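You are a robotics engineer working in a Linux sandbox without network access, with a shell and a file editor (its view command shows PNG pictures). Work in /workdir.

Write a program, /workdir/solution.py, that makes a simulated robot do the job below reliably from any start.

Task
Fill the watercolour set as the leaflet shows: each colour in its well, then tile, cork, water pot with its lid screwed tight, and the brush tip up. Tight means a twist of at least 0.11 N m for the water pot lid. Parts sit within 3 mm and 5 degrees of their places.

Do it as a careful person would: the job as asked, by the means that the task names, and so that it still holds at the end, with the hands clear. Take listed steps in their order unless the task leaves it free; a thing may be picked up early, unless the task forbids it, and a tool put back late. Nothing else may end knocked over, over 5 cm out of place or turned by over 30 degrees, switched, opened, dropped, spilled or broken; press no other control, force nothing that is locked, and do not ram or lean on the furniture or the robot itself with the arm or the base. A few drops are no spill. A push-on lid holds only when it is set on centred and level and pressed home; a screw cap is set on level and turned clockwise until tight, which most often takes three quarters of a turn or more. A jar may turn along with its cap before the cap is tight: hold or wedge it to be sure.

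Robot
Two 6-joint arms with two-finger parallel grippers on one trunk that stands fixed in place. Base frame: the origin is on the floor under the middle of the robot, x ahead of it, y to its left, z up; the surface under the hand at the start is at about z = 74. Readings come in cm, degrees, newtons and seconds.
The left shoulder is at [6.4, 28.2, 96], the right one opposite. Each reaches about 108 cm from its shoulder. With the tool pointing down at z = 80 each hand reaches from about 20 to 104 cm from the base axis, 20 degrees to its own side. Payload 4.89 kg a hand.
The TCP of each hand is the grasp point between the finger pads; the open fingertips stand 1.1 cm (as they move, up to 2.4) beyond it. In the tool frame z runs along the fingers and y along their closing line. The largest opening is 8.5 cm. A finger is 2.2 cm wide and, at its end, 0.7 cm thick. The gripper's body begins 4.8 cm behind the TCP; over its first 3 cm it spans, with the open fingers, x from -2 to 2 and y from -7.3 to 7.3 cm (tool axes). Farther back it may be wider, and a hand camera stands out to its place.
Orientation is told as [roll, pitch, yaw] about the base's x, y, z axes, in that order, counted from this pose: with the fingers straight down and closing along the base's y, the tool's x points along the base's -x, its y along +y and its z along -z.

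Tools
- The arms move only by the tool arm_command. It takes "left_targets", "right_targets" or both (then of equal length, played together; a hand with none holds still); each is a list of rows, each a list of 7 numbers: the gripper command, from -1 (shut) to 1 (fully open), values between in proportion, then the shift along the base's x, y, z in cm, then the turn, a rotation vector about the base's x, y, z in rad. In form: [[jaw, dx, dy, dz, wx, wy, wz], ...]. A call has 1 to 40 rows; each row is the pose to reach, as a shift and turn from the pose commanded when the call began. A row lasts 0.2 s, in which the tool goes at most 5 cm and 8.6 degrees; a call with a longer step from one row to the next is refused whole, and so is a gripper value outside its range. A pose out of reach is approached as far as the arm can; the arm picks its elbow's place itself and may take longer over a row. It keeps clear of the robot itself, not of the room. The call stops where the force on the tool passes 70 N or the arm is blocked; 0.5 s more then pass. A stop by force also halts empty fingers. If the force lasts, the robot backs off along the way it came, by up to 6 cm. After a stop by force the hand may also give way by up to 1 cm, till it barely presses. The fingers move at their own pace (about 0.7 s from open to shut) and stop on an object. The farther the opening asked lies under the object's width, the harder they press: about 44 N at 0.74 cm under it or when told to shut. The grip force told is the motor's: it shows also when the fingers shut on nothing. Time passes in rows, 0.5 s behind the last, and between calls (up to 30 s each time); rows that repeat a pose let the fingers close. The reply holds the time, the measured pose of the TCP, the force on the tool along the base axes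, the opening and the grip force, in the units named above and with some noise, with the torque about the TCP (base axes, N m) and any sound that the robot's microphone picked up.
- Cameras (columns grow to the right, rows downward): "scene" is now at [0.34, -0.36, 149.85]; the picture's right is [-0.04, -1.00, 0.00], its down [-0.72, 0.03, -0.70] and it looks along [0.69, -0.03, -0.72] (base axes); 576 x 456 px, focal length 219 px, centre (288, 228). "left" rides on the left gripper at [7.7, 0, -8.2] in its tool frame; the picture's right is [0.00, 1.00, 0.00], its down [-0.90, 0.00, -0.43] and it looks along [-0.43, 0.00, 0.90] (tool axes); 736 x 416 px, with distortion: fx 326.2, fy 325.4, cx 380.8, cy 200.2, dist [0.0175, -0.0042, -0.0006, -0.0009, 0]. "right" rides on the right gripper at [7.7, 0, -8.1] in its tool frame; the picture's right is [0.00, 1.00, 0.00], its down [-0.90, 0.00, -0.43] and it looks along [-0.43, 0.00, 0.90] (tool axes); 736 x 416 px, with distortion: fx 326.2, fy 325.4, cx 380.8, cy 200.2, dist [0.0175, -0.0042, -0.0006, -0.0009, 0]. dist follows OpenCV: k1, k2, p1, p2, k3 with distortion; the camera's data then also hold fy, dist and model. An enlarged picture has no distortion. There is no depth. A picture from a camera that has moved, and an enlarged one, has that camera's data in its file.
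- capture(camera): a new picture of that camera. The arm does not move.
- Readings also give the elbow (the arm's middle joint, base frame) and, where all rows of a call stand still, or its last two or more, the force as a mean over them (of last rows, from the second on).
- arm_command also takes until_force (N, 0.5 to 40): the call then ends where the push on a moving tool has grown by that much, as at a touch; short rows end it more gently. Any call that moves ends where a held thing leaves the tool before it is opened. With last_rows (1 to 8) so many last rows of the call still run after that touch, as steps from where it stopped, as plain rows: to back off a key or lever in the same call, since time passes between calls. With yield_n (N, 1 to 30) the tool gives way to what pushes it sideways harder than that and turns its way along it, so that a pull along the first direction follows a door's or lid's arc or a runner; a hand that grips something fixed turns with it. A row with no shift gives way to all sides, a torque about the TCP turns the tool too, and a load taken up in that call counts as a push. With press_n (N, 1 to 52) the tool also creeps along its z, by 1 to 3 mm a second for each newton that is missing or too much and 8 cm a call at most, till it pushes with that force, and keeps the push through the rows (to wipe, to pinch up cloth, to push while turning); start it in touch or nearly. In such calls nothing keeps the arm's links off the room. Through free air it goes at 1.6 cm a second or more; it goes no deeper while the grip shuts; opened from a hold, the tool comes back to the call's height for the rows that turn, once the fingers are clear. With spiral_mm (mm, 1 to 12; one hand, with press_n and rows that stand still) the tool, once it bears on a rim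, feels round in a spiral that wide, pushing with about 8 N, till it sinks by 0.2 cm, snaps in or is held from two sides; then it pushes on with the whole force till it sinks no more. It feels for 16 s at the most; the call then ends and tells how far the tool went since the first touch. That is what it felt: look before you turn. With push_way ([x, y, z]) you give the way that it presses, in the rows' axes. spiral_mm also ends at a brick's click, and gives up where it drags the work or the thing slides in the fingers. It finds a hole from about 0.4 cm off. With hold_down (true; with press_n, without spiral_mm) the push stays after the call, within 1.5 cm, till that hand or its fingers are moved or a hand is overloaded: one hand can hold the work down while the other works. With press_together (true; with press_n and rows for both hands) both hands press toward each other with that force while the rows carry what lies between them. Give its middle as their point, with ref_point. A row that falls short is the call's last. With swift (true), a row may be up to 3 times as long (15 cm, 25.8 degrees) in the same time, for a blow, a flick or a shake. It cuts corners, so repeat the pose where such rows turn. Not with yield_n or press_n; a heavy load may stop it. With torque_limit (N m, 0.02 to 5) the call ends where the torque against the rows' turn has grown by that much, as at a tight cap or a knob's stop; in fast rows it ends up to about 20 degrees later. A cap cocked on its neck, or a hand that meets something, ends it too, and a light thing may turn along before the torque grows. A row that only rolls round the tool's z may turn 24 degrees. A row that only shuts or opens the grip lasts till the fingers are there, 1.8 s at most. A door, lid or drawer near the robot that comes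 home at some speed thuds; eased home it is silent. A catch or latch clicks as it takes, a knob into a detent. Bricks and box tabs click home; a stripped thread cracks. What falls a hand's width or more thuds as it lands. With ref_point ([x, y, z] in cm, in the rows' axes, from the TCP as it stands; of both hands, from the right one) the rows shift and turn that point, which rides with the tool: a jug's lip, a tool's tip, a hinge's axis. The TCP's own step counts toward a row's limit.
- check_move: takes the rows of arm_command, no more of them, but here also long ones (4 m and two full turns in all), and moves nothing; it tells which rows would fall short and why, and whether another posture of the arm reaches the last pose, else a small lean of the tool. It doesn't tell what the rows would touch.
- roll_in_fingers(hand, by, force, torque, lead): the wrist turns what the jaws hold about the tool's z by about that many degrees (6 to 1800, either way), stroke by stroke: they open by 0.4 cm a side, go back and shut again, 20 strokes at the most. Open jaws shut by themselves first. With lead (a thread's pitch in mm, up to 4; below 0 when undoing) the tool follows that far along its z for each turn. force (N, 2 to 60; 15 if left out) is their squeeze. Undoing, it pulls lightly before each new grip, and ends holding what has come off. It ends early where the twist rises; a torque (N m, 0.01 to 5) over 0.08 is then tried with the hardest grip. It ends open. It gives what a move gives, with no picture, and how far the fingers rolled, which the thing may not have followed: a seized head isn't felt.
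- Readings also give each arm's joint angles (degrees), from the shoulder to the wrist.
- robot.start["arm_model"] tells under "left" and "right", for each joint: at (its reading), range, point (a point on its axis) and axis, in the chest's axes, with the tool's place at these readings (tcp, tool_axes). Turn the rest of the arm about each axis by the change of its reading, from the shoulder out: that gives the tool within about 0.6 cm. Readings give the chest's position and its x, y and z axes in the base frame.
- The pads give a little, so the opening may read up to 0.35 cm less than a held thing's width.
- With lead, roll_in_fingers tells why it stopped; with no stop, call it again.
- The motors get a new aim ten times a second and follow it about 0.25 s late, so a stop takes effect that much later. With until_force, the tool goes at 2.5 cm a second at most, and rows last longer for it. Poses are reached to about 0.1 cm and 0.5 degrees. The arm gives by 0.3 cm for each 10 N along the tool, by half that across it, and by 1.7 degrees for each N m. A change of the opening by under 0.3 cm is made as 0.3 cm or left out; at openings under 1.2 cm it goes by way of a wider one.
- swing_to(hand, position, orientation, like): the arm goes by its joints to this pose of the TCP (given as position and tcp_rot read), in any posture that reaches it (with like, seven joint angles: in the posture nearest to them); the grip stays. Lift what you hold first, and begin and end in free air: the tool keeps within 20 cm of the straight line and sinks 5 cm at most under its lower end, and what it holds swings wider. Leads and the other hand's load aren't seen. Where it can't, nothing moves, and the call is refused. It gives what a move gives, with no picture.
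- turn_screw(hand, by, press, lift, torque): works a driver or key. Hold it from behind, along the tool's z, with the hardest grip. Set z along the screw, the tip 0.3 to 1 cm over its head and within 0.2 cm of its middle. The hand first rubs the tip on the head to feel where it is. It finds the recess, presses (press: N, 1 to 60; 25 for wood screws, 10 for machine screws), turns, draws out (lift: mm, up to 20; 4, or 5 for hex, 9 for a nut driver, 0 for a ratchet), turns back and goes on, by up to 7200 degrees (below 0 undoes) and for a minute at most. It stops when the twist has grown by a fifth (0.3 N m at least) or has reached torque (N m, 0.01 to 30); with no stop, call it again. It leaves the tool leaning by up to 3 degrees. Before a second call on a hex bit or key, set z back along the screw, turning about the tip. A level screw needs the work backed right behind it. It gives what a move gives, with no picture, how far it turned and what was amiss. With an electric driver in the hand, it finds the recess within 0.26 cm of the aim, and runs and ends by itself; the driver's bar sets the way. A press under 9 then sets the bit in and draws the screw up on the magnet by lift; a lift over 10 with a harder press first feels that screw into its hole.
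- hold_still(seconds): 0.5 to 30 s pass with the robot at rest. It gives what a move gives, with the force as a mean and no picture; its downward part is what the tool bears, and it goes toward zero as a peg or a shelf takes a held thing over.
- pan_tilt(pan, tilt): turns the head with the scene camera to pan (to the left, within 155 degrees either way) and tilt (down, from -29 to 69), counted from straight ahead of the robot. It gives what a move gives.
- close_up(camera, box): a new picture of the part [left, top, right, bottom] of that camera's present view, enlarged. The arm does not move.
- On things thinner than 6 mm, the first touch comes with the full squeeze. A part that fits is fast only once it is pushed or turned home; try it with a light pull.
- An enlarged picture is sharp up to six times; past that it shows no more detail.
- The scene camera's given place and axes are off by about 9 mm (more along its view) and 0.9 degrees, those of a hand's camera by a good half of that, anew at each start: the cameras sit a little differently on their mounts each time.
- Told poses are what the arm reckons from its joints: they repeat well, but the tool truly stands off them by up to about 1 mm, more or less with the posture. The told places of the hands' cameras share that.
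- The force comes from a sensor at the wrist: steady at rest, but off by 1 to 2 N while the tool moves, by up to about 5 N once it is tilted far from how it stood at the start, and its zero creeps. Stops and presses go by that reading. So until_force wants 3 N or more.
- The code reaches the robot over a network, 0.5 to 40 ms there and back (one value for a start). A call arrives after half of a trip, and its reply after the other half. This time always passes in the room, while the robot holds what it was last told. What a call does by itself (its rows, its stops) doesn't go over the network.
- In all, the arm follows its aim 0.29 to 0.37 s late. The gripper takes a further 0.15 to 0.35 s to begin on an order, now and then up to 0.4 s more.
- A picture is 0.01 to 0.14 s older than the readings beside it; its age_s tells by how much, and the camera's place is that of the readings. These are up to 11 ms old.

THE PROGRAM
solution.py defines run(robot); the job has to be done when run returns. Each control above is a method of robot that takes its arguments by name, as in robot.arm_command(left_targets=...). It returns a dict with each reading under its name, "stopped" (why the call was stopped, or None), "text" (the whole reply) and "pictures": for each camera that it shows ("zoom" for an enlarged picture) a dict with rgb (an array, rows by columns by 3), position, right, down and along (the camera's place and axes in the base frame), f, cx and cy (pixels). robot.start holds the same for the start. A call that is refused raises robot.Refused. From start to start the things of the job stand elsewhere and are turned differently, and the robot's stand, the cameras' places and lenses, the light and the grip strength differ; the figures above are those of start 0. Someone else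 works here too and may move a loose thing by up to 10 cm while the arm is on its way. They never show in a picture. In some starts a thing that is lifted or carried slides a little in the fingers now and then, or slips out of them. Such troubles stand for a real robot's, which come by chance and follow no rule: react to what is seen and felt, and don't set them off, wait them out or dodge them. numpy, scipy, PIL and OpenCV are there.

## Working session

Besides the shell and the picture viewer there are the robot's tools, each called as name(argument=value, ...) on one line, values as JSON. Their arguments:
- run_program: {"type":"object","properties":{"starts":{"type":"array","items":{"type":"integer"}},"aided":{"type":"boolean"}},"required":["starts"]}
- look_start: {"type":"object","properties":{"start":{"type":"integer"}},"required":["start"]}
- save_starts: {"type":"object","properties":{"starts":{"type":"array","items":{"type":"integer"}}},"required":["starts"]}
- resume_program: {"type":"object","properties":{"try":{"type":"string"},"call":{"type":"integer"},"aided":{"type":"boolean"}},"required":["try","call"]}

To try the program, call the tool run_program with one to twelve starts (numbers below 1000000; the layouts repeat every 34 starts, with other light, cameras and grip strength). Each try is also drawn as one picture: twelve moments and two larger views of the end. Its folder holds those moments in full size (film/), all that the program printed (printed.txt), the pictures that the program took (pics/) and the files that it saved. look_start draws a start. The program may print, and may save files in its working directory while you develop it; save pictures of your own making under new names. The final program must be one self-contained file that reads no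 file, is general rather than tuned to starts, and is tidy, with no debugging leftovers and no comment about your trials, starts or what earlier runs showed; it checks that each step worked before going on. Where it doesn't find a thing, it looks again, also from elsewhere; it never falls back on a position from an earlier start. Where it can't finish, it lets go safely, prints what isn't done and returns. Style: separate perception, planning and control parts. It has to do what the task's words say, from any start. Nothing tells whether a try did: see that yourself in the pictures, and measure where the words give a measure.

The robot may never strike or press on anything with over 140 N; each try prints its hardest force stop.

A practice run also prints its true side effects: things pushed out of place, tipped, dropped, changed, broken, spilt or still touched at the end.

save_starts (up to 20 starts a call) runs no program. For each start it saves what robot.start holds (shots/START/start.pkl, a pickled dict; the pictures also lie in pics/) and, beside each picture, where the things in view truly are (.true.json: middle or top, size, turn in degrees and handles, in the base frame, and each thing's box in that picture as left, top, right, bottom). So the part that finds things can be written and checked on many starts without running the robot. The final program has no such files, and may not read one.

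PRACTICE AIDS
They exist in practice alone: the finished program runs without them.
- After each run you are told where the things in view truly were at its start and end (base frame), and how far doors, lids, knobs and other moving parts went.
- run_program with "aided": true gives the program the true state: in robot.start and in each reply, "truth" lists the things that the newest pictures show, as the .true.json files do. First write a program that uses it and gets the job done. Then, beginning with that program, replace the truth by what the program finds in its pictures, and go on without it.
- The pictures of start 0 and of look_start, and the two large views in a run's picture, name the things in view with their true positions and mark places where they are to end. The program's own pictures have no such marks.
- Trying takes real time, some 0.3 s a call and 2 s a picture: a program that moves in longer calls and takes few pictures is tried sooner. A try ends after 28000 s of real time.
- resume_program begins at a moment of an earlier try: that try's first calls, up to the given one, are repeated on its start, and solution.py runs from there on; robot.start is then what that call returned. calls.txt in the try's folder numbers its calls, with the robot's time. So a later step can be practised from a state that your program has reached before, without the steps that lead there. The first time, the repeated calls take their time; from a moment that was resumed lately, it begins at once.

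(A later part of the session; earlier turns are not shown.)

```bash
cd /workdir; cat src/h_job.py
```

```text
# --------------------------------------------------------------------------------------
# Control: the job, step by step
# --------------------------------------------------------------------------------------

SWEEP = ((10, 0), (10, 19), (10, 38), (-8, 38), (-8, 19), (-8, 0), (-8, -19), (10, -19), (10, -38), (-8, -38),
         (-26, -38), (-26, -19), (-26, 0), (-26, 19), (-26, 38))


class Load:
    """A part in a hand: its pose in the tool frame, and its width between the pads, now and once it lies square."""

    def __init__(self, side, thing, name, in_hand, width, narrowest):
        self.side, self.thing, self.name, self.shape = side, thing, name, thing.shape
        self.in_hand, self.width, self.narrowest = in_hand, width, narrowest

    def tool_for(self, pose):
        return pose @ inverse(self.in_hand)


class Job:
    """Runs the leaflet's steps. One arm works at a time; the other waits at the side."""

    def __init__(self, robot):
        self.rig = Rig(robot)
        self.place = self.planner = self.load = self.working = None
        self.setbacks = 0

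    # Moving about

    def parking_pose(self, side):
        outward = self.rig.linkages[side].outward
        return pose_of((36, 54 * outward, 108), turn(Z, 20 * outward) @ TOOL_DOWN)

    def park(self):
        side = self.working
        if side:
            try:
                self.travel(side, self.parking_pose(side))
            except Setback:
                self.rig.lift(side, 12)
                self.rig.move(side, [self.parking_pose(side)], stride=3.0)
            self.working = None

    def travel(self, side, goal, opening=None):
        """Takes a hand, with what it holds, to a pose."""
        if self.working != side:
            self.park()
        self.working = side
        rig, load = self.rig, self.load
        if load:
            spheres = np.vstack([hand_spheres(load.width), load_spheres(load.shape, load.in_hand)])
        else:
            spheres = hand_spheres(max(rig.opening(side), opening or 0))
        corners = self.planner.path(side, rig.aims[side], goal, spheres, load and load.thing)
        if corners is None:
            raise Setback("there is no free path")
        stopped = rig.move(side, corners, opening, 3.5 if load else 4.5)
        if stopped or gap_between(rig.tool(side), goal)[0] > 0.6:
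            raise Setback(f"the hand didn't arrive ({stopped})")

    # Getting to know the workplace

    def start(self):
        rig = self.rig
        for side in SIDES:
            rig.move(side, [self.parking_pose(side)])
        self.working = None
        self.place = Workplace(*self.find_set())
        self.planner = Planner(rig.linkages, rig.cameras, self.place)
        rig.face(self.place.board[:3, 3] - 10 * X)
        overview = self.overview()
        self.calibrate(overview)
        self.take_stock(overview)
        self.search(STEPS)

    def find_set(self):
        """Rough poses of the board and the holder; the head looks round till it sees them."""
        for azimuth in (0, -35, 35, -70, 70):
            centre = turn(Z, azimuth) @ (72, 0, HOLDER_TOP)
            self.rig.face(centre)
            view = self.rig.panorama(Box(pose_of(centre, turn(Z, azimuth)), (33, 66, 0)).corners(), 650)
            holder = holder_as_told(view, centre, (28, 45), range(0, 360, 3))
            under = holder.pose[:3, 3] - Z * HOLDER_SIZE[2]
            board = find_slab(view, BOARD, under, (12, 28), np.arange(-45, 45, 1.5) + azimuth)
            note("find_set", holder.support, board.support)
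            if holder.support > 0.6 and board.support > 0.4:
                return levelled(board.pose, HOLDER_TOP - HOLDER_SIZE[2]), levelled(holder.pose, HOLDER_TOP)
        raise Setback("the holder isn't in sight")

    def overview(self):
        area = Box.between((-40, -52, 0), (26, 52, 2)).moved(self.place.board)
        return self.rig.panorama(area.corners(), 1250)

    def calibrate(self, overview):
        """Finds how the cameras sit on their mounts, from views of the holder."""
        rig, place = self.rig, self.place
        views = [overview]
        for side in SIDES:
            for tool in self.planner.calibration_views(side):
                self.travel(side, tool)
                views.append(rig.look_at(side, HOLDER.body.moved(place.holder).grown(-2 * (X + Y)), most=1.5))
        headings = heading(place.holder) + np.arange(-45, 46, 3)
        seen = [(view, holder_as_told(view, place.holder[:3, 3], (13, 13), headings)) for view in views]
        note("calibration", [round(fit.support, 2) for _, fit in seen])
        seen = [(view, fit) for view, fit in seen if fit.support > 0.6]
        if {view.camera for view, _ in seen} != set(rig.mounts):
            raise Setback("a camera doesn't show the holder")
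        holder, mounts = calibrate(*zip(*seen), levelled(seen[-1][1].pose))
        rig.mounts.update(mounts)
        place.move_holder(holder)
        overview.pose = overview.told @ rig.mounts["scene"]
        place.board = measure_board(overview, place.board, holder[2, 3] - HOLDER_SIZE[2])
        note("holder", holder[:3, 3], heading(holder), "board", place.board[:3, 3], heading(place.board))

    def take_stock(self, view):
        """Brings the list of things up to date from an overview. Seated parts are doubted only at the end,
        as till then a part that has slipped may lie over them."""
        place, finished = self.place, not self.undone()
        place.clutter, place.unnamed = find_clutter(view, place.board), []
        for thing in list(place.things):
            if not thing.seated_as and place.support_of(thing, view) < 0.55:
                note("gone", thing)
                place.things.remove(thing)
            elif finished and place.support_of(thing, view) < 0.4:
                note("gone", thing, thing.seated_as)
                thing.seated_as = None
        self.add_sightings(view)

    def add_sightings(self, view):
        place, things = self.place, []
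        seated = [thing.shape.body.moved(thing.pose).grown(0.1) for thing in place.things
                  if thing.seated_as and thing.shape is not POT and place.support_of(thing, view) > 0.6]
        for sighting in detect(view, [shape for shape in KINDS if place.wanted(shape)], place.ground, seated=seated):
            things.append(Thing(sighting.shape, sighting.pose, sighting.support))
            things[-1].note_paint(view, close=False)
        place.add(things)
        note("seen", [(name, thing, thing.support, thing.misfit(name)) for name, thing in place.naming().items() if thing in things])
        note("dropped", [(thing, thing.support) for thing in things if thing in place.unnamed], "explained", len(seated), sum(bool(t.seated_as) for t in place.things))

    def survey(self):
        """Looks over the whole workplace again, with the arms out of the way."""
        self.park()
        view = self.overview()
        self.refind_holder(view)
        self.take_stock(view)

    def refind_holder(self, view):
        """Follows the holder if a picture shows that it has been moved."""
        place = self.place
        slab, level = place.filled_holder(), place.holder[2, 3]
        here = fit_pose(slab, place.holder, [view], 0.3, leeway(0.3, 0.2, spin=1.0, rise=0.05))
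        if here.support < 0.7:
            rough = find_slab(view, slab, place.holder[:3, 3], (14, 14), heading(place.holder) + np.arange(-60, 61, 3))
            there = fit_pose(slab, levelled(rough.pose, level), [view], 0.7, leeway(1.0, 0.2, spin=3.0, rise=0.05))
            note("refind holder", here.support, there.support, there.pose[:3, 3])
            here = there if there.support > here.support + 0.1 else here
        if here.support > 0.55 and max(gap_between(here.pose, place.holder)) > 0.3:
            place.move_holder(here.pose)

    def look_down(self, point):
        """Looks for parts around a point with a hand's camera, after each setback from another side."""
        side_on = turn(Z, 110 * self.setbacks) @ X
        options = [(strain + 1.5 * (side != self.working) + 3 * direction @ side_on, side, tool) for side in SIDES
                   for tool, direction, strain in self.planner.viewpoints(side, point, (32,), (12, 28), (-30, 0, 30))]
        if options:
            _, side, tool = min(options, key=lambda option: option[0])
            self.travel(side, tool, MAX_OPENING)
            self.add_sightings(self.rig.look_at(side, Box(pose_of(point), (11, 16, 1))))

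    def search(self, names):
        """Looks closely at doubtful sightings, and over the whole workplace, till the named parts are found."""
        place = self.place
        spots = [place.holder[:3, 3]] + [carry(place.board, (x, y, 0)) for x, y in SWEEP]
        while spots and place.missing(names):
            missing = place.missing(names)
            doubtful = [thing for name, thing in place.naming().items() if name in missing and thing.doubts < 2]
            if doubtful:
                self.inspect(doubtful[0], *self.planner.nearest_arm(doubtful[0]))
            else:
                self.look_down(spots.pop(0))

    # Taking a part

    def inspect(self, thing, side, tool):
        """Measures a part from two directions; tells the pictures that it used, or None if the part isn't there."""
        place, views = self.place, []
        for viewpoint in self.planner.inspection_views(side, thing, tool):
            self.travel(side, viewpoint, MAX_OPENING)
            views.append(self.rig.look_at(side, thing.shape.body.moved(thing.pose).grown(2.2), most=3.0))
        fit = measure_part(thing.shape, thing.pose, views, place.ground, place.screens_around(thing))
        note("inspect", thing, fit.supports, Thing(thing.shape, fit.pose, 0))
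        faint = len(fit.supports) < 2 or min(fit.supports) < 0.3 or fit.support < 0.6 - 0.05 * min(thing.doubts, 3)
        if faint or place.is_seated(thing.shape, fit.pose):
            place.refute(thing)
            return None
        thing.pose, thing.support, thing.inspected = fit.pose, 1.0, True
        for view in views:
            thing.note_paint(view, close=True)
        note("colours", sorted((round(thing.misfit(name)), name) for name in PAINTS)[:2])
        return views

    def grasp(self, thing, name, transfer, views):
        """Closes the fingers on a part, after a last look from just above it."""
        rig, side, shape, grip = self.rig, transfer.side, thing.shape, transfer.grip
        self.travel(side, transfer.tool @ pose_of(-Z * STAND_OFF), transfer.opening)
        view = rig.look_at(side, shape.body.moved(thing.pose).grown(1.0), most=2.0)
        screens = self.place.screens_around(thing)
        views = [other for other in views if other.camera == side] + [view]
        fit = fit_pose(shape, thing.pose, views, 0.2, leeway(0.1, 0.5), screens)
        last = fit_pose(shape, fit.pose, [view], 0.2, leeway(0.1, 0.2, spin=1.0, rise=0.02), screens)
        note("last look", fit.supports, last.support, step_between(thing.pose, last.pose))
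        if last.support < 0.45:
            raise Setback("the part isn't where it was measured")
        tool = nearest_likeness(shape, last.pose, thing.pose) @ inverse(thing.pose) @ transfer.tool
        thing.pose = tool @ inverse(grip.pose)
        thing.note_paint(view, close=True)
        if self.place.naming().get(name) is not thing:
            raise Setback("the pan shows another paint from close by")
        if rig.move(side, [tool @ pose_of(-Z * (STAND_OFF - 0.5)), tool], stride=0.5, until_force=6.0):
            raise Setback("a finger touched something on the way down")
        rig.set_jaws(side, grip.width - SQUEEZE)
        note("gripped", rig.opening(side), grip.width, rig.readings[side + "_grasp_force"], step_between(tool, rig.tool(side)))
        width = float(np.clip(rig.opening(side), grip.width, grip.span))
        if not -0.45 < rig.opening(side) - width < 0.3:
            rig.set_jaws(side, transfer.opening)
            raise Setback("the fingers didn't close on the part")
        turned = grip.skew * (grip.span - width) / max(grip.span - grip.width, 1e-6)
        middle = pose_of(shape.body.pose[:3, 3])
        in_hand = inverse(rig.tool(side)) @ thing.pose @ nudged(middle, np.r_[0, 0, 0, turned]) @ inverse(middle)
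        in_hand[1, 3] += rig.grip_centre(side)[0] - middle_of(shape, in_hand)[1]
        self.load = Load(side, thing, name, in_hand, width, grip.width)
        rig.held_width[side] = width

    def draw_out(self, thing, drag):
        """Draws a part that leaves the fingers too little room toward the open, with their shut tips on its top."""
        rig, side = self.rig, drag.side
        note("drag", thing, side, drag.first, step_between(drag.first, drag.last))
        self.place.shunned.clear()
        rig.set_jaws(side, 0.0)
        self.travel(side, shifted(drag.first, 1.5 * Z))
        touched = rig.move(side, [shifted(drag.first, -0.6 * Z)], stride=0.15, settle=1, until_force=4.0)
        note("touch", bool(touched), step_between(drag.first, rig.tool(side)), rig.force(side))
        if not touched or rig.tool(side)[2, 3] > drag.first[2, 3] + 0.5:
            raise Setback("the fingertips don't meet the part's top")
        level, stroke = rig.tool(side)[2, 3], (drag.last - drag.first)[:3, 3]
        count = int(np.ceil(np.linalg.norm(stroke) / 2.0))
        for _ in range(count):
            goal = shifted(rig.aims[side], stroke / count)
            rig.move(side, [goal], stride=0.25, press_n=DRAG_PRESS, push_way=[0.0, 0.0, -1.0])
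            note("dragged", step_between(drag.last, rig.tool(side)), rig.force(side))
            if rig.tool(side)[2, 3] < level - 0.4:
                raise Setback("the fingertips slid off the part")
        rig.lift(side, STAND_OFF)
        thing.pose = drag.outcome

    def holding(self):
        load = self.load
        return load is not None and load.narrowest - 0.45 < self.rig.opening(load.side) < load.width + 0.3

    def check_hold(self):
        if not self.holding():
            raise Setback("the part has slipped out")

    def measure_load(self, view):
        """Finds how the part sits in the fingers; tells whether the picture shows that."""
        self.check_hold()
        rig, load, tool = self.rig, self.load, self.rig.tool_in(view)
        pads, holder = Z * (fingertip(load.width) - 0.6), HOLDER.body.moved(self.place.holder).grown(-0.05)
        fit = fit_in_hand(load.shape, tool, load.in_hand, pads, rig.grip_centre(load.side)[1], view, [holder])
        note("in hand", fit.supports, step_between(load.in_hand, inverse(tool) @ fit.pose), rig.grip_centre(load.side))
        if fit.support > 0.45:
            load.in_hand = nearest_likeness(load.shape, inverse(tool) @ fit.pose, load.in_hand)
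        if fit.support > 0.7:
            rig.held_offsets[load.side].append(middle_of(load.shape, load.in_hand)[1])
        load.thing.pose = tool @ load.in_hand
        return fit.support > 0.45

    # Putting a part down
< truncated lines 280-282 >
...      """Opens the fingers and draws the hand back."""
        rig, load = self.rig, self.load
        load.thing.pose = rig.tool(load.side) @ load.in_hand
        rig.set_jaws(load.side, load.width + room)
        self.load, rig.held_width[load.side] = None, None
        rig.draw_back(load.side, STAND_OFF)

    def set_down(self, ups):
        """Sets the held part down on free, flat ground, with one of some axes up."""
        rig, load = self.rig, self.load
        stop = self.planner.resting_stop(load, ups)
        if stop is None:
            raise Setback("there is no room to set the part down")
        note("stop", stop)
        self.travel(load.side, load.tool_for(shifted(stop, 1.5 * Z)))
        self.measure_load(rig.look(load.side))
        rig.move(load.side, [load.tool_for(shifted(stop, -0.3 * Z))], stride=0.15, settle=1, until_force=4.0)
        self.let_go(1.2)

    def put_aside(self):
        """Sets the held part down on free ground, or failing that on whatever is under it."""
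        rig, load = self.rig, self.load
        up = up_axis(rig.tool(load.side) @ load.in_hand)
        try:
            rig.lift(load.side, 1.5)
            self.set_down([X] if load.shape is BRUSH else [Z] if up[2] > 0 else [Z, up])
        except Setback as setback:
            print(f"{load.name}: {setback}")
        if self.holding():
            rig.move(load.side, [shifted(rig.aims[load.side], -15 * Z)], stride=0.4, until_force=4.0)
            self.let_go(1.2)

    # Putting a part into its place

    def measure_holder(self, view):
        place = self.place
        screens = [box.grown(0.25) for thing in place.things for box in thing.boxes()
                   if not thing.seated_as and np.linalg.norm(thing.pose[:3, 3] - place.holder[:3, 3]) < 28]
        fit = follow_slab(place.filled_holder(), place.holder, view, screens)
        note("holder", fit.supports, step_between(place.holder, fit.pose))
        if fit.support < 0.5:
            raise Setback("the holder isn't where it was")
        place.move_holder(fit.pose)

    def sight(self):
        """Measures the held part and its place in one picture."""
        load, place = self.load, self.place
        view = self.rig.look(load.side)
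        if not self.measure_load(view):
            raise Setback("the part doesn't show in the fingers")
        self.measure_holder(view)
        if load.name == "lid":
            pot = place.seated("pot")
            screens = [box.grown(0.15) for box in load.thing.boxes()] + place.screens_around(pot)
            fit = fit_pose(POT, pot.pose, [view], 0.15, leeway(0.1, 0.2, spin=1.0, rise=0.02), screens)
            note("pot", fit.supports, step_between(pot.pose, fit.pose))
            if fit.support < 0.4:
                raise Setback("the pot isn't where it was")
            pot.pose = fit.pose

    def tool_over_seat(self, spin, height):
        return self.load.tool_for(shifted(self.place.seat(self.load.name) @ spin, height * Z))

    def line_up(self, spin):
        """Holds the part over its seat, till a picture shows it nearly in line."""
        height = depth_of(self.load.name) + 1.0
        for _ in range(3):
            goal = self.tool_over_seat(spin, height)
            if gap_between(self.rig.tool(self.load.side), goal)[0] > 2.5:
                self.travel(self.load.side, goal)
            elif self.rig.move(self.load.side, [goal], stride=0.6):
                raise Setback("the part can't be lined up")
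            self.sight()
            distance, angle = gap_between(goal, self.tool_over_seat(spin, height))
            if distance < 0.2 and angle < 2.0:
                return

    def lower(self, spin):
        """Lowers the part by touch and tells whether it went in. On the rim it is pushed, then felt round with.

        The long tile can pitch between the pads and go down at one end alone, so it is felt round with sooner.
        """
        rig, side, depth = self.rig, self.load.side, depth_of(self.load.name)
        seated, rim = self.tool_over_seat(spin, 0), min(0.6 * depth, 0.7)

        def higher_than(height):
            self.check_hold()
            return rig.tool(side)[2, 3] - seated[2, 3] > height

        way = [shifted(seated, height * Z) for height in (depth + 0.6, -0.3)]
        rig.move(side, way, stride=0.12, settle=1, until_force=4.0)
        note("down", rig.force(side), step_between(seated, rig.tool(side)))
        for limit, search in ((rim, {}), (0.3 if self.load.shape is TILE else rim, {"spiral_mm": 3.0})):
            if higher_than(limit):
                rig.move(side, [], settle=15, press_n=8.0, push_way=[0.0, 0.0, -1.0], **search)
                note("spiral", search, rig.force(side), step_between(seated, rig.tool(side)))
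        return not higher_than(rim)

    def insert(self):
        """Puts the held part into its place, or the lid over the neck."""
        spin = self.planner.seat_for(self.load)
        if spin is None:
            raise Setback("the grip doesn't suit the place")
        for _ in range(3):
            self.line_up(spin)
            if self.lower(spin):
                return
            self.rig.lift(self.load.side, 0.8)
        raise Setback("the part doesn't go into its place")

    def check_seat(self, thing, name, side):
        """Looks whether a part that was let go of sits in its place."""
        place, view = self.place, self.rig.look(side)
        self.measure_holder(view)
        seat = nearest_likeness(thing.shape, place.seat(name), thing.pose)
        screens = place.screens_around(thing)
        held = fit_pose(thing.shape, seat, [view], 0.15, leeway(0.1, 0.3, spin=1.5, rise=0.03), screens)
        free = fit_pose(thing.shape, seat, [view], 0.5, leeway(0.4, 8.0), screens)
        fit = free if free.support > held.support + 0.15 else held
        thing.pose = nearest_likeness(thing.shape, fit.pose, seat)
        note("seated", name, held.support, free.support, step_between(seat, held.pose), step_between(seat, free.pose))
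        if fit.support < 0.6 or not place.sits(thing, name):
            raise Setback("the part doesn't sit in its place")
        thing.seated_as = name

    # The lid

    def turn_lid(self, degrees, pace, **options):
        """Turns the tool clockwise about the lid's middle."""
        side = self.load.side
        centre = pose_of((self.rig.aims[side] @ self.load.in_hand)[:3, 3])
        count = max(1, int(abs(degrees) / pace))
        turns = [centre @ pose_of(rotation=turn(Z, -angle)) @ inverse(centre)
                 for angle in np.linspace(0, degrees, count + 1)[1:]]
        return self.rig.follow(side, [motion @ self.rig.aims[side] for motion in turns + turns[-1:]], **options)

    def tips_over_pot(self):
        """How high the fingertips are over the pot's shoulder. Rubbing on it would feel like a tight lid."""
        return self.rig.tool(self.load.side)[2, 3] - fingertip(self.load.width) - self.place.seat("lid")[2, 3]

    def regrip_lid(self):
        """Opens the fingers, turns the wrist back and takes the lid again, centred and well clear of the pot."""
        rig, load = self.rig, self.load
        side, linkage = load.side, rig.linkages[load.side]
        lid = rig.tool(side) @ load.in_hand
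        position = np.r_[lid[:2, 3], self.place.seat("lid")[2, 3] + LID_REGRIP + fingertip(load.width)]
        rig.set_jaws(side, load.width + 1.2)
        rig.lift(side, 0.8)
        rig.move(side, [linkage.with_spin(position, -Z, -LID_STROKE)])
        rig.set_jaws(side, load.width - SQUEEZE)
        self.check_hold()
        load.in_hand = inverse(rig.tool(side)) @ lid

    def tighten(self, zero):
        """Turns the lid on a degree at a time and tells whether it comes to bear the twist.

        The hand presses the holder down meanwhile, as hard as its grip can pass on.
        """
        rig, side, twists = self.rig, self.load.side, [0.0] * 3
        press = float(np.clip(0.35 * rig.readings[side + "_grasp_force"], LID_PRESS, 3 * LID_PRESS))
        for _ in range(18):
            self.turn_lid(1.0, 1.0, press_n=press)
            twists.append(rig.twist(side) - zero)
            note("twist", twists[-1], self.rig.force(side), self.rig.tool(side), self.tips_over_pot())
            if self.tips_over_pot() < 0.2:
                break
            if twists[-1] > 1.9 * LID_TWIST or np.mean(twists[-3:]) > 1.6 * LID_TWIST:
                note("held twist", twists[-3:])
                return True
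        return False

    def screw_lid(self):
        """Turns the lid clockwise under a light push, stroke by stroke, till it is tight."""
        rig, side = self.rig, self.load.side
        zero = rig.twist(side)
        for _ in range(24):
            room = LID_STROKE - rig.linkages[side].spin(rig.tool(side))
            if room < 20 or self.tips_over_pot() < 0.35:
                self.regrip_lid()
                zero = rig.twist(side)
            else:
                snug = self.turn_lid(min(room - 12, 115), 3.0, press_n=LID_PRESS, torque_limit=0.8 * LID_TWIST)
                if snug and self.tighten(zero):
                    return
            note("stroke", rig.tool(side), rig.force(side), rig.twist(side) - zero, self.tips_over_pot())
            self.check_hold()
        raise Setback("the lid doesn't get tight")

    def check_lid(self, thing):
        """Looks from the side, with the head camera, whether the lid is all the way down on the pot."""
        place = self.place
        self.park()
        view = self.rig.look_at("scene", HOLDER.body.moved(place.holder).grown(3.0), most=6.0)
        holder = follow_slab(place.filled_holder(), place.holder, view, [thing.shape.body.moved(thing.pose).grown(0.5)])
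        fit, height = fit_on_pot(view, holder.pose @ inverse(place.holder) @ place.seated("pot").pose)
        note("lid height", holder.support, fit.support, height)
        thing.pose = shifted(place.seat("lid"), height * Z)
        if fit.support < 0.6 or abs(height) > 0.2:
            raise Setback("the lid isn't screwed home")
        thing.seated_as = "lid"

    # The whole job

    def choose(self, name):
        """Finds and measures the named part: the thing, its next move and the pictures. None if it isn't ready yet."""
        place, planner = self.place, self.planner
        self.search([name])
        thing = place.naming().get(name)
        if thing is None:
            raise Setback("the part isn't in sight")
        transfer = planner.transfer(thing, name, self.working)
        side, tool = (transfer.side, transfer.tool) if transfer else planner.nearest_arm(thing)
        views = self.inspect(thing, side, tool)
        if views is None:
            raise Setback("the part isn't where it was seen")
        if place.naming().get(name) is not thing:
            return None
        rival = place.rival(name)
        if rival:
            note("PRINT rival", rival)
            self.inspect(rival, *planner.nearest_arm(rival))
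            return None
        if thing.misfit(name) > 25 + 5 * thing.doubts:
            place.refute(thing)
            raise Setback("the pan doesn't show that paint")
        if name != "lid" and place.sits(thing, name):
            thing.seated_as = name
            return None
        transfer = planner.transfer(thing, name, side)
        drag = planner.drag(thing) if transfer is None or place.misses_at(thing) > 1 else None
        if drag:
            self.draw_out(thing, drag)
            return None
        if transfer is None:
            place.shunned.clear()
            raise Setback("no grip on the part is free")
        note("transfer", name, transfer.side, transfer.cost, transfer.opening, transfer.grip.width, transfer.tool, transfer.up, transfer.grip.skew)
        return thing, transfer, views

    def advance(self, name):
        """Brings the named part one move nearer to its place."""
        choice = self.choose(name)
        if choice is None:
            return
        thing, transfer, views = choice
        on_pot = name == "lid" and gap_between(thing.pose, self.place.seat(name))[0] < 0.7
        try:
            self.grasp(thing, name, transfer, views)
        except Setback:
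            self.place.shunned.append(transfer.tool)
            raise
        if not on_pot:
            if self.rig.lift(transfer.side, 1.5):
                raise Setback("the part didn't come up")
            if transfer.up is not None:
                self.set_down([transfer.up])
                return
            self.insert()
        if name == "lid":
            self.screw_lid()
            self.let_go(RELEASE)
            self.check_lid(thing)
        else:
            self.let_go(RELEASE)
            self.check_seat(thing, name, transfer.side)

    def clear_hands(self):
        """Sets down what is still held and draws the hand back."""
        rig, load = self.rig, self.load
        if self.holding():
            if load.name == "lid" and gap_between(rig.tool(load.side) @ load.in_hand, self.place.seat("lid"))[0] < 0.6:
                self.let_go(1.2)
            else:
                self.put_aside()
        if self.load:
            self.place.things.remove(load.thing)
            self.load, rig.held_width[load.side] = None, None
            rig.set_jaws(load.side, load.width + RELEASE)
        if self.working:
            rig.draw_back(self.working, 2.0)

    def retire(self):
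        """Lets go of what is held and takes the hand out of the way, as far as the robot can."""
        for step in (self.clear_hands, self.park):
            try:
                step()
            except Setback as setback:
                print(f"While letting go: {setback}")

    def undone(self):
        return [name for name in STEPS if not (self.place and self.place.seated(name))]

    def prepare(self):
        for _ in range(3):
            try:
                return self.start()
            except Setback as setback:
                print(f"{setback}; starting again")
        raise Setback("the set can't be made out")

    def fill(self):
        """Always works on the first step that isn't done, and looks over the whole set at the end."""
        self.prepare()
        tries = dict.fromkeys(STEPS, 0)
        while self.undone():
            name = self.undone()[0]
            tries[name] += 1
            if tries[name] > ATTEMPTS:
                raise Setback(f"{name} doesn't get into its place")
            try:
                self.advance(name)
                if not self.undone():
                    self.survey()
            except Setback as setback:
                print(f"{name}: {setback}; looking again")
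                self.setbacks += 1
                self.clear_hands()
                self.survey()


def run(robot):
    job = Job(robot)
    try:
        job.fill()
    except Setback as setback:
        print(f"Giving up: {setback}")
        job.retire()
    print("Not done: " + ", ".join(job.undone()) if job.undone() else "The set is filled.")
```

```bash
cd /workdir; cat src/a_head.py; cat src/g_rig.py; cat src/e_kin.py; cat dev/harness.py
```

```text
"""Fills the watercolour set as its leaflet shows.

Perception fits edge models of the parts to pictures: the head camera finds them, the hand cameras
measure them. Planning picks an arm and a grip for each part, with a stop on the table where a part has to be
turned over or handed to the other arm. Control carries the part to its well, lines it up by sight, lowers it
by touch and checks that it sits.
"""

import functools
import itertools

import cv2
import numpy as np
from scipy.optimize import least_squares, linear_sum_assignment
from scipy.spatial.transform import Rotation

# --------------------------------------------------------------------------------------
# The job. The holder's frame has x toward its back row and y to the left; lengths are in cm.
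# --------------------------------------------------------------------------------------

PAN_ROWS = {6.4: ("yellow", "orange", "red", "pink", "purple", "blue"),
            0.8: ("teal", "green", "brown", "beige", "grey", "black")}
PLACES = {colour: (x, 11.0 - 4.4 * column) for x, row in PAN_ROWS.items() for column, colour in enumerate(row)}
PLACES.update(tile=(-5.6, 8.2), cork=(-5.6, -0.2), pot=(-5.6, -6.6), brush=(-5.6, -12.2))
STEPS = ("red", "orange", "yellow", "blue", "purple", "pink", "brown", "green", "teal", "black", "grey", "beige",
         "tile", "cork", "pot", "lid", "brush")

# Each paint as it shows beside the white of its pan.
PAINTS = {"yellow": (0.96, 0.80, 0.17), "orange": (0.92, 0.50, 0.20), "red": (0.71, 0.18, 0.20),
          "pink": (0.93, 0.51, 0.71), "purple": (0.40, 0.26, 0.61), "blue": (0.20, 0.33, 0.74),
          "teal": (0.17, 0.58, 0.62), "green": (0.28, 0.58, 0.22), "brown": (0.47, 0.29, 0.21),
          "beige": (0.86, 0.74, 0.56), "grey": (0.53, 0.54, 0.60), "black": (0.19, 0.19, 0.20)}

TABLE_HEIGHT = 74.0
BOARD_SIZE = (31.0, 80.0, 0.9)
HOLDER_SIZE = (19.0, 29.0, 2.2)
HOLDER_TOP = TABLE_HEIGHT + BOARD_SIZE[2] + HOLDER_SIZE[2]
WELL_DEPTH = 0.7
HOLE_DEPTH = 1.7
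LID_TWIST = 0.11
ATTEMPTS = 16

# --------------------------------------------------------------------------------------
# Control: the robot's arms and cameras
# --------------------------------------------------------------------------------------

SIDES = ("right", "left")


class Setback(Exception):
    """A step didn't work as planned; the robot has to look again."""


class Rig:
    """The robot: its latest readings, its calibrated cameras and its moves."""

    def __init__(self, robot):
        self.robot, self.readings = robot, robot.start
        pictures = robot.start["pictures"]
        self.lenses = dict(pictures)
        self.linkages = {side: Linkage(robot.start, side) for side in SIDES}
        self.cameras = {side: inverse(self.tool(side)) @ told_pose(pictures[side]) for side in SIDES}
        self.mounts = {camera: np.eye(4) for camera in pictures}
        self.openings = {side: MAX_OPENING for side in SIDES}
        self.held_width = dict.fromkeys(SIDES)
        self.held_offsets = {side: [] for side in SIDES}
        self.aims = {side: self.tool(side) for side in SIDES}

    def tool(self, side):
        rotation = Rotation.from_euler("xyz", self.readings[side + "_tcp_rot"], degrees=True).as_matrix()
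        return pose_of(self.readings[side + "_position"], rotation @ TOOL_DOWN)

    def opening(self, side):
        return self.readings[side + "_grip_width"]

    def grip_centre(self, side):
        """Where along the closing line a hand's camera sees the middle of held parts, and how sure that is (cm)."""
        seen = self.held_offsets[side]
        return np.median(seen or [0.0]), max(0.06 / (1 + len(seen)), 0.01)

    def call(self, control, **arguments):
        """Runs a control that gives readings, and tells why it stopped early, if it did."""
        try:
            self.readings = getattr(self.robot, control)(**arguments)
        except self.robot.Refused as refusal:
            raise Setback(f"the robot refused {control}: {refusal}") from refusal
        return self.readings["stopped"]

    def twist(self, side):
        """The torque with which the work resists a clockwise turn."""
        return self.readings[side + "_moment"][2]

    def follow(self, side, poses, **options):
        """Moves the tool through poses, a row for each; tells why it stopped early, if it did.

        Rows count from the pose last commanded, which isn't told: `aims` follows it, drawn toward the readings.
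        """
        jaw = 2 * self.openings[side] / MAX_OPENING - 1
        while poses:
            origin, count = self.aims[side], 1
            while count < min(len(poses), 40) and gap_between(origin, poses[count])[1] < 160:
                count += 1
            rows = [[jaw] + step_between(origin, pose).tolist() for pose in poses[:count]]
            stopped = self.call("arm_command", **{side + "_targets": rows}, **options)
            self.aims[side], poses = poses[count - 1], poses[count:]
            if stopped or "press_n" in options:
                self.aims[side] = self.tool(side)
                return stopped
        error = step_between(self.aims[side], self.tool(side))
        self.aims[side] = nudged(self.aims[side], error * (0.3 if np.linalg.norm(error[:3]) < 0.12 else 1.0))
        return None

    def move(self, side, corners, opening=None, stride=4.5, settle=2, **options):
        """Moves the tool through corner poses, in rows no longer than a stride."""
        if opening is not None:
            self.openings[side] = float(np.clip(opening, 0, MAX_OPENING))
        poses, last = [], self.aims[side]
        for corner in corners:
            if max(gap_between(last, corner)) > 1e-3:
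                poses += poses[-1:] + self.linkages[side].steps(last, corner, stride)
                last = corner
        return self.follow(side, poses + [last] * settle, **options)

    def lift(self, side, height):
        return self.move(side, [shifted(self.aims[side], height * Z)], stride=0.75)

    def draw_back(self, side, length):
        return self.move(side, [self.aims[side] @ pose_of(-Z * length)], stride=1.2)

    def set_jaws(self, side, opening):
        self.move(side, [], opening, settle=3)

    def screens(self):
        """Boxes around the fingers of both hands."""
        boxes = []
        for side in SIDES:
            width = self.held_width[side]
            screens = finger_screens(self.opening(side), 0.15) if width is None else finger_screens(width, -0.06)
            boxes += [box.moved(self.tool(side)) for box in screens]
        return boxes

    def view(self, picture, camera):
        return View(picture, camera, self.mounts[camera], self.screens())

    def tool_in(self, view):
        """The tool's pose at the moment of a hand camera's picture."""
        return view.told @ inverse(self.cameras[view.camera])

    def look(self, camera):
        picture = self.robot.capture(camera=camera)["pictures"][camera]
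        self.lenses[camera] = picture
        return self.view(picture, camera)

    def frame_of(self, camera, points):
        """The box, in a camera's plain picture, around some points."""
        lens = self.lenses[camera]
        pose = told_pose(lens) if camera == "scene" else self.tool(camera) @ self.cameras[camera]
        local = carry(inverse(pose @ self.mounts[camera]), points)
        pixels = lens["f"] * local[:, :2] / np.maximum(local[:, 2:], 1.0) + (lens["cx"], lens["cy"])
        return pixels.min(axis=0), pixels.max(axis=0)

    def enlarged(self, camera, centre, zoom):
        size = np.array(self.lenses[camera]["rgb"].shape[1::-1])
        half = np.floor(size / zoom / 2)
        centre = np.round(np.clip(centre, half, size - half))
        box = [int(value) for value in np.r_[centre - half, centre + half]]
        return self.robot.close_up(camera=camera, box=box)["pictures"]["zoom"]

    def look_at(self, camera, box, most=4.0):
        """An enlarged picture that shows a whole box."""
        low, high = self.frame_of(camera, box.corners())
        zoom = np.clip((self.lenses[camera]["rgb"].shape[1::-1] / (high - low)).min(), 1.1, most)
        return self.view(self.enlarged(camera, (low + high) / 2, zoom), camera)

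    def panorama(self, corners, focal):
        """One sharp picture of an area, pieced together from enlarged pictures of the head camera."""
        self.look("scene")
        lens = self.lenses["scene"]
        size = np.array(lens["rgb"].shape[1::-1])
        zoom = min(6.0, focal / lens["f"])
        low, high = (np.clip(corner, 0, size) for corner in self.frame_of("scene", corners))
        piece = size / zoom
        counts = np.maximum(np.ceil((high - low) / (piece - 4)), 1).astype(int)
        centres = map(np.linspace, low + piece / 2 - 1, high - piece / 2 + 1, counts)
        width, height = ((high - low) * zoom).astype(int).tolist()
        whole = dict(lens, f=lens["f"] * zoom, cx=(lens["cx"] - low[0]) * zoom, cy=(lens["cy"] - low[1]) * zoom,
                     rgb=np.zeros((height, width, 3), np.uint8))
        for centre in itertools.product(*centres):
            paste(self.enlarged("scene", np.array(centre), zoom), whole)
        return self.view(whole, "scene")

    def face(self, point):
        """Turns the head toward a point."""
        way = point - told_pose(self.lenses["scene"])[:3, 3]
        pan, tilt = np.degrees([np.arctan2(way[1], way[0]), np.arctan2(-way[2], np.hypot(*way[:2]))])
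        self.call("pan_tilt", pan=float(pan), tilt=float(tilt))

# --------------------------------------------------------------------------------------
# Planning
# --------------------------------------------------------------------------------------

MAX_OPENING = 8.52
RELEASE = 0.7           # how much wider than a part the jaws open to let go of it in its place
SQUEEZE = 0.9           # how much narrower than a part they are told to shut
STAND_OFF = 3.5         # the length of the straight way along the tool to and from a part
GIVE = 0.15             # how much of the planned clearance a real grip may use up
LID_GRIP_HEIGHT = 0.3   # the fingertips over the lid's lower edge
LID_REGRIP = 0.65       # the fingertips over the pot's shoulder when they take the lid anew
LID_STROKE = 150        # degrees that the wrist turns to either side while screwing
LID_PRESS = 4.0         # newtons on the lid while it turns
DRAG_PRESS = 5.0        # newtons on a part while the shut fingers drag it
DEAD_END = 100.0        # the cost of a stop from which a part can't go straight into its place


class Linkage:
    """Closed-form kinematics of one arm in its elbow-up posture, from the robot's arm model."""

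    def __init__(self, start, side):
        model = start["arm_model"][side]
        points = np.array(model["point"]) + start["chest position"]
        axes = np.array(model["axis"])
        tcp = np.array(model["tcp"]) + start["chest position"]
        self.outward = 1.0 if side == "left" else -1.0
        self.base = points[0]
        across = axes[1]

        def in_plane(vector):
            return np.linalg.norm(vector - across * (vector @ across))

        self.upper = in_plane(points[3] - points[1])
        self.fore = in_plane(points[4] - points[3])
        self.wrist_link = abs((points[6] - points[5]) @ axes[5])
        self.hand_link = abs((tcp - points[5]) @ axes[6])
        self.offset = abs((tcp - self.base) @ across)
        self.spin_limit = model["range"][6][1]

    def wrist_frame(self, position, approach):
        """Wrist centre, the arm plane's inward normal and the last but one joint axis."""
        centre = position - self.hand_link * approach
        way = centre[:2] - self.base[:2]
        sine = self.offset / max(np.linalg.norm(way), self.offset)
        azimuth = np.arctan2(way[1], way[0]) + self.outward * np.arcsin(sine)
        right = np.array([np.sin(azimuth), -np.cos(azimuth), 0.0])
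        return centre, self.outward * right, unit(np.cross(right, approach))

    def spin(self, pose):
        """The last joint's angle at a tool pose."""
        _, _, axis = self.wrist_frame(pose[:3, 3], pose[:3, 2])
        return np.degrees(np.arctan2(pose[:3, 1] @ axis, -pose[:3, 0] @ axis))

    def with_spin(self, position, approach, spin):
        _, _, axis = self.wrist_frame(position, approach)
        x_axis = turn(approach, spin) @ -axis
        return pose_of(position, np.column_stack([x_axis, np.cross(approach, x_axis), approach]))

    def slack(self, pose, spare=15):
        """How much farther (cm) the arm could stretch or fold at a tool pose; below 0 if it can't get there."""
        centre, inward, axis = self.wrist_frame(pose[:3, 3], pose[:3, 2])
        span = np.linalg.norm(centre - self.wrist_link * axis - self.offset * inward - self.base)
        if abs(self.spin(pose)) > self.spin_limit - spare or abs(pose[:3, 2] @ inward) > 0.9:
            return -10.0
        return min(self.upper + self.fore - span, span - 20.0)

    def wrist_spheres(self, pose):
        """Spheres (x, y, z, radius) that cover the wrist's housings and the forearm's end."""
        centre, inward, axis = self.wrist_frame(pose[:3, 3], pose[:3, 2])
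        bend = centre - self.wrist_link * axis
        points = [centre, centre - 3 * pose[:3, 2], bend, bend - 3 * axis, bend - self.offset * inward]
        return np.column_stack([points, np.full(len(points), 6.0)])

    def between(self, start, end, share):
        """A pose on the way from start to end, along which the last joint stays inside its range."""
        position, approach = (start[:3, column] + share * (end - start)[:3, column] for column in (3, 2))
        return self.with_spin(position, unit(approach), self.spin(start) + share * (self.spin(end) - self.spin(start)))

    def steps(self, start, end, stride, degrees=8.0):
        """Poses from start (left out) to end, no farther apart than a stride and some degrees."""
        count = max(1, int(abs(self.spin(end) - self.spin(start)) / degrees))
        while True:
            poses = [self.between(start, end, (index + 1) / count) for index in range(count)]
            longest = np.max([gap_between(*pair) for pair in zip([start] + poses, poses)], axis=0)
            excess = (longest / (stride, degrees)).max()
            if excess <= 1:
                return poses
            count = max(count + 1, int(count * excess))

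# ---- development harness (not part of the final program) ----
import pickle, time, traceback
_LOG = dict(calls=[], notes=[])
_OUT = []
Rig.force = lambda self, side: np.array(self.readings[side + '_contact_force'])
_KIND = {id(v): k for k, v in dict(pan=PAN, tile=TILE, cork=CORK, pot=POT, lid=LID, brush=BRUSH).items()}
def _fmt(a):
    if isinstance(a, Thing):
        m = middle_of(a.shape, a.pose)
        return f"{_KIND[id(a.shape)]}({m[0]:.2f},{m[1]:.2f},{m[2]:.2f} h{heading(a.pose):.0f} t{angle_between(a.pose[:3,2],Z):.0f})"
    if isinstance(a, np.ndarray):
        if a.shape == (4, 4):
            return f"<{a[0,3]:.1f},{a[1,3]:.1f},{a[2,3]:.1f} h{heading(a):.0f} z{a[:3,2].round(2).tolist()}>"
        if a.shape == (6,):
            return "[" + " ".join(f"{x*10:.1f}" for x in a[:3]) + "mm " + " ".join(f"{x:.1f}" for x in np.degrees(a[3:])) + "d]"
        return "[" + " ".join(f"{x:.2f}" for x in a.ravel()) + "]"
    if isinstance(a, (list, tuple)):
        return "[" + " ".join(_fmt(x) for x in a) + "]"
    if isinstance(a, (float, np.floating)):
        return f"{a:.2f}"
    return str(a)
def note(*args):
    line = f"{len(_LOG['calls'])}: " + " ".join(_fmt(a) for a in args)
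    _OUT.append(line)
    if globals().get("ECHO"): _print(line)
_print = print
def print(*args):
    note("PRINT", *args); _print(*args)
class _Recorder:
    def __init__(self, robot):
        self._r = robot; self.Refused = robot.Refused; self.start = robot.start
        _LOG['start'] = self._strip(robot.start)
    def _strip(self, reply):
        out = {k: v for k, v in reply.items() if k != 'pictures'}
        out['pictures'] = {c: {k: v for k, v in p.items() if k != 'rgb'} for c, p in reply.get('pictures', {}).items()}
        return out
    def __getattr__(self, name):
        def call(**kw):
            if len(_LOG['calls']) > globals().get('MAX_CALLS', 750): raise RuntimeError('dev abort')
            try:
                reply = getattr(self._r, name)(**kw)
            except self._r.Refused as e:
                _LOG['calls'].append((name, kw, str(e))); note("REFUSED", name, e); raise
            _LOG['calls'].append((name, kw, self._strip(reply)))
            extra = [l for l in reply['text'].split('\n') if not any(l.startswith(p) for p in ('clock', 'left_', 'right_', 'chest', 'head', 'left joints', 'right joints'))]
            if name not in ('capture', 'close_up') and extra: note("  text", name, " | ".join(extra))
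            return reply
        return call
_run = run
def run(robot):
    t = time.time()
    try:
        (globals().get("experiment") or _run)(_Recorder(robot))
    except Exception:
        note(traceback.format_exc()); _print(traceback.format_exc()[-600:])
    finally:
        _print("real", round(time.time() - t), "cpu", round(time.process_time()))
        pickle.dump(_LOG, open("log.pkl", "wb")); open("notes.txt", "w").write("\n".join(_OUT) + "\n")
```

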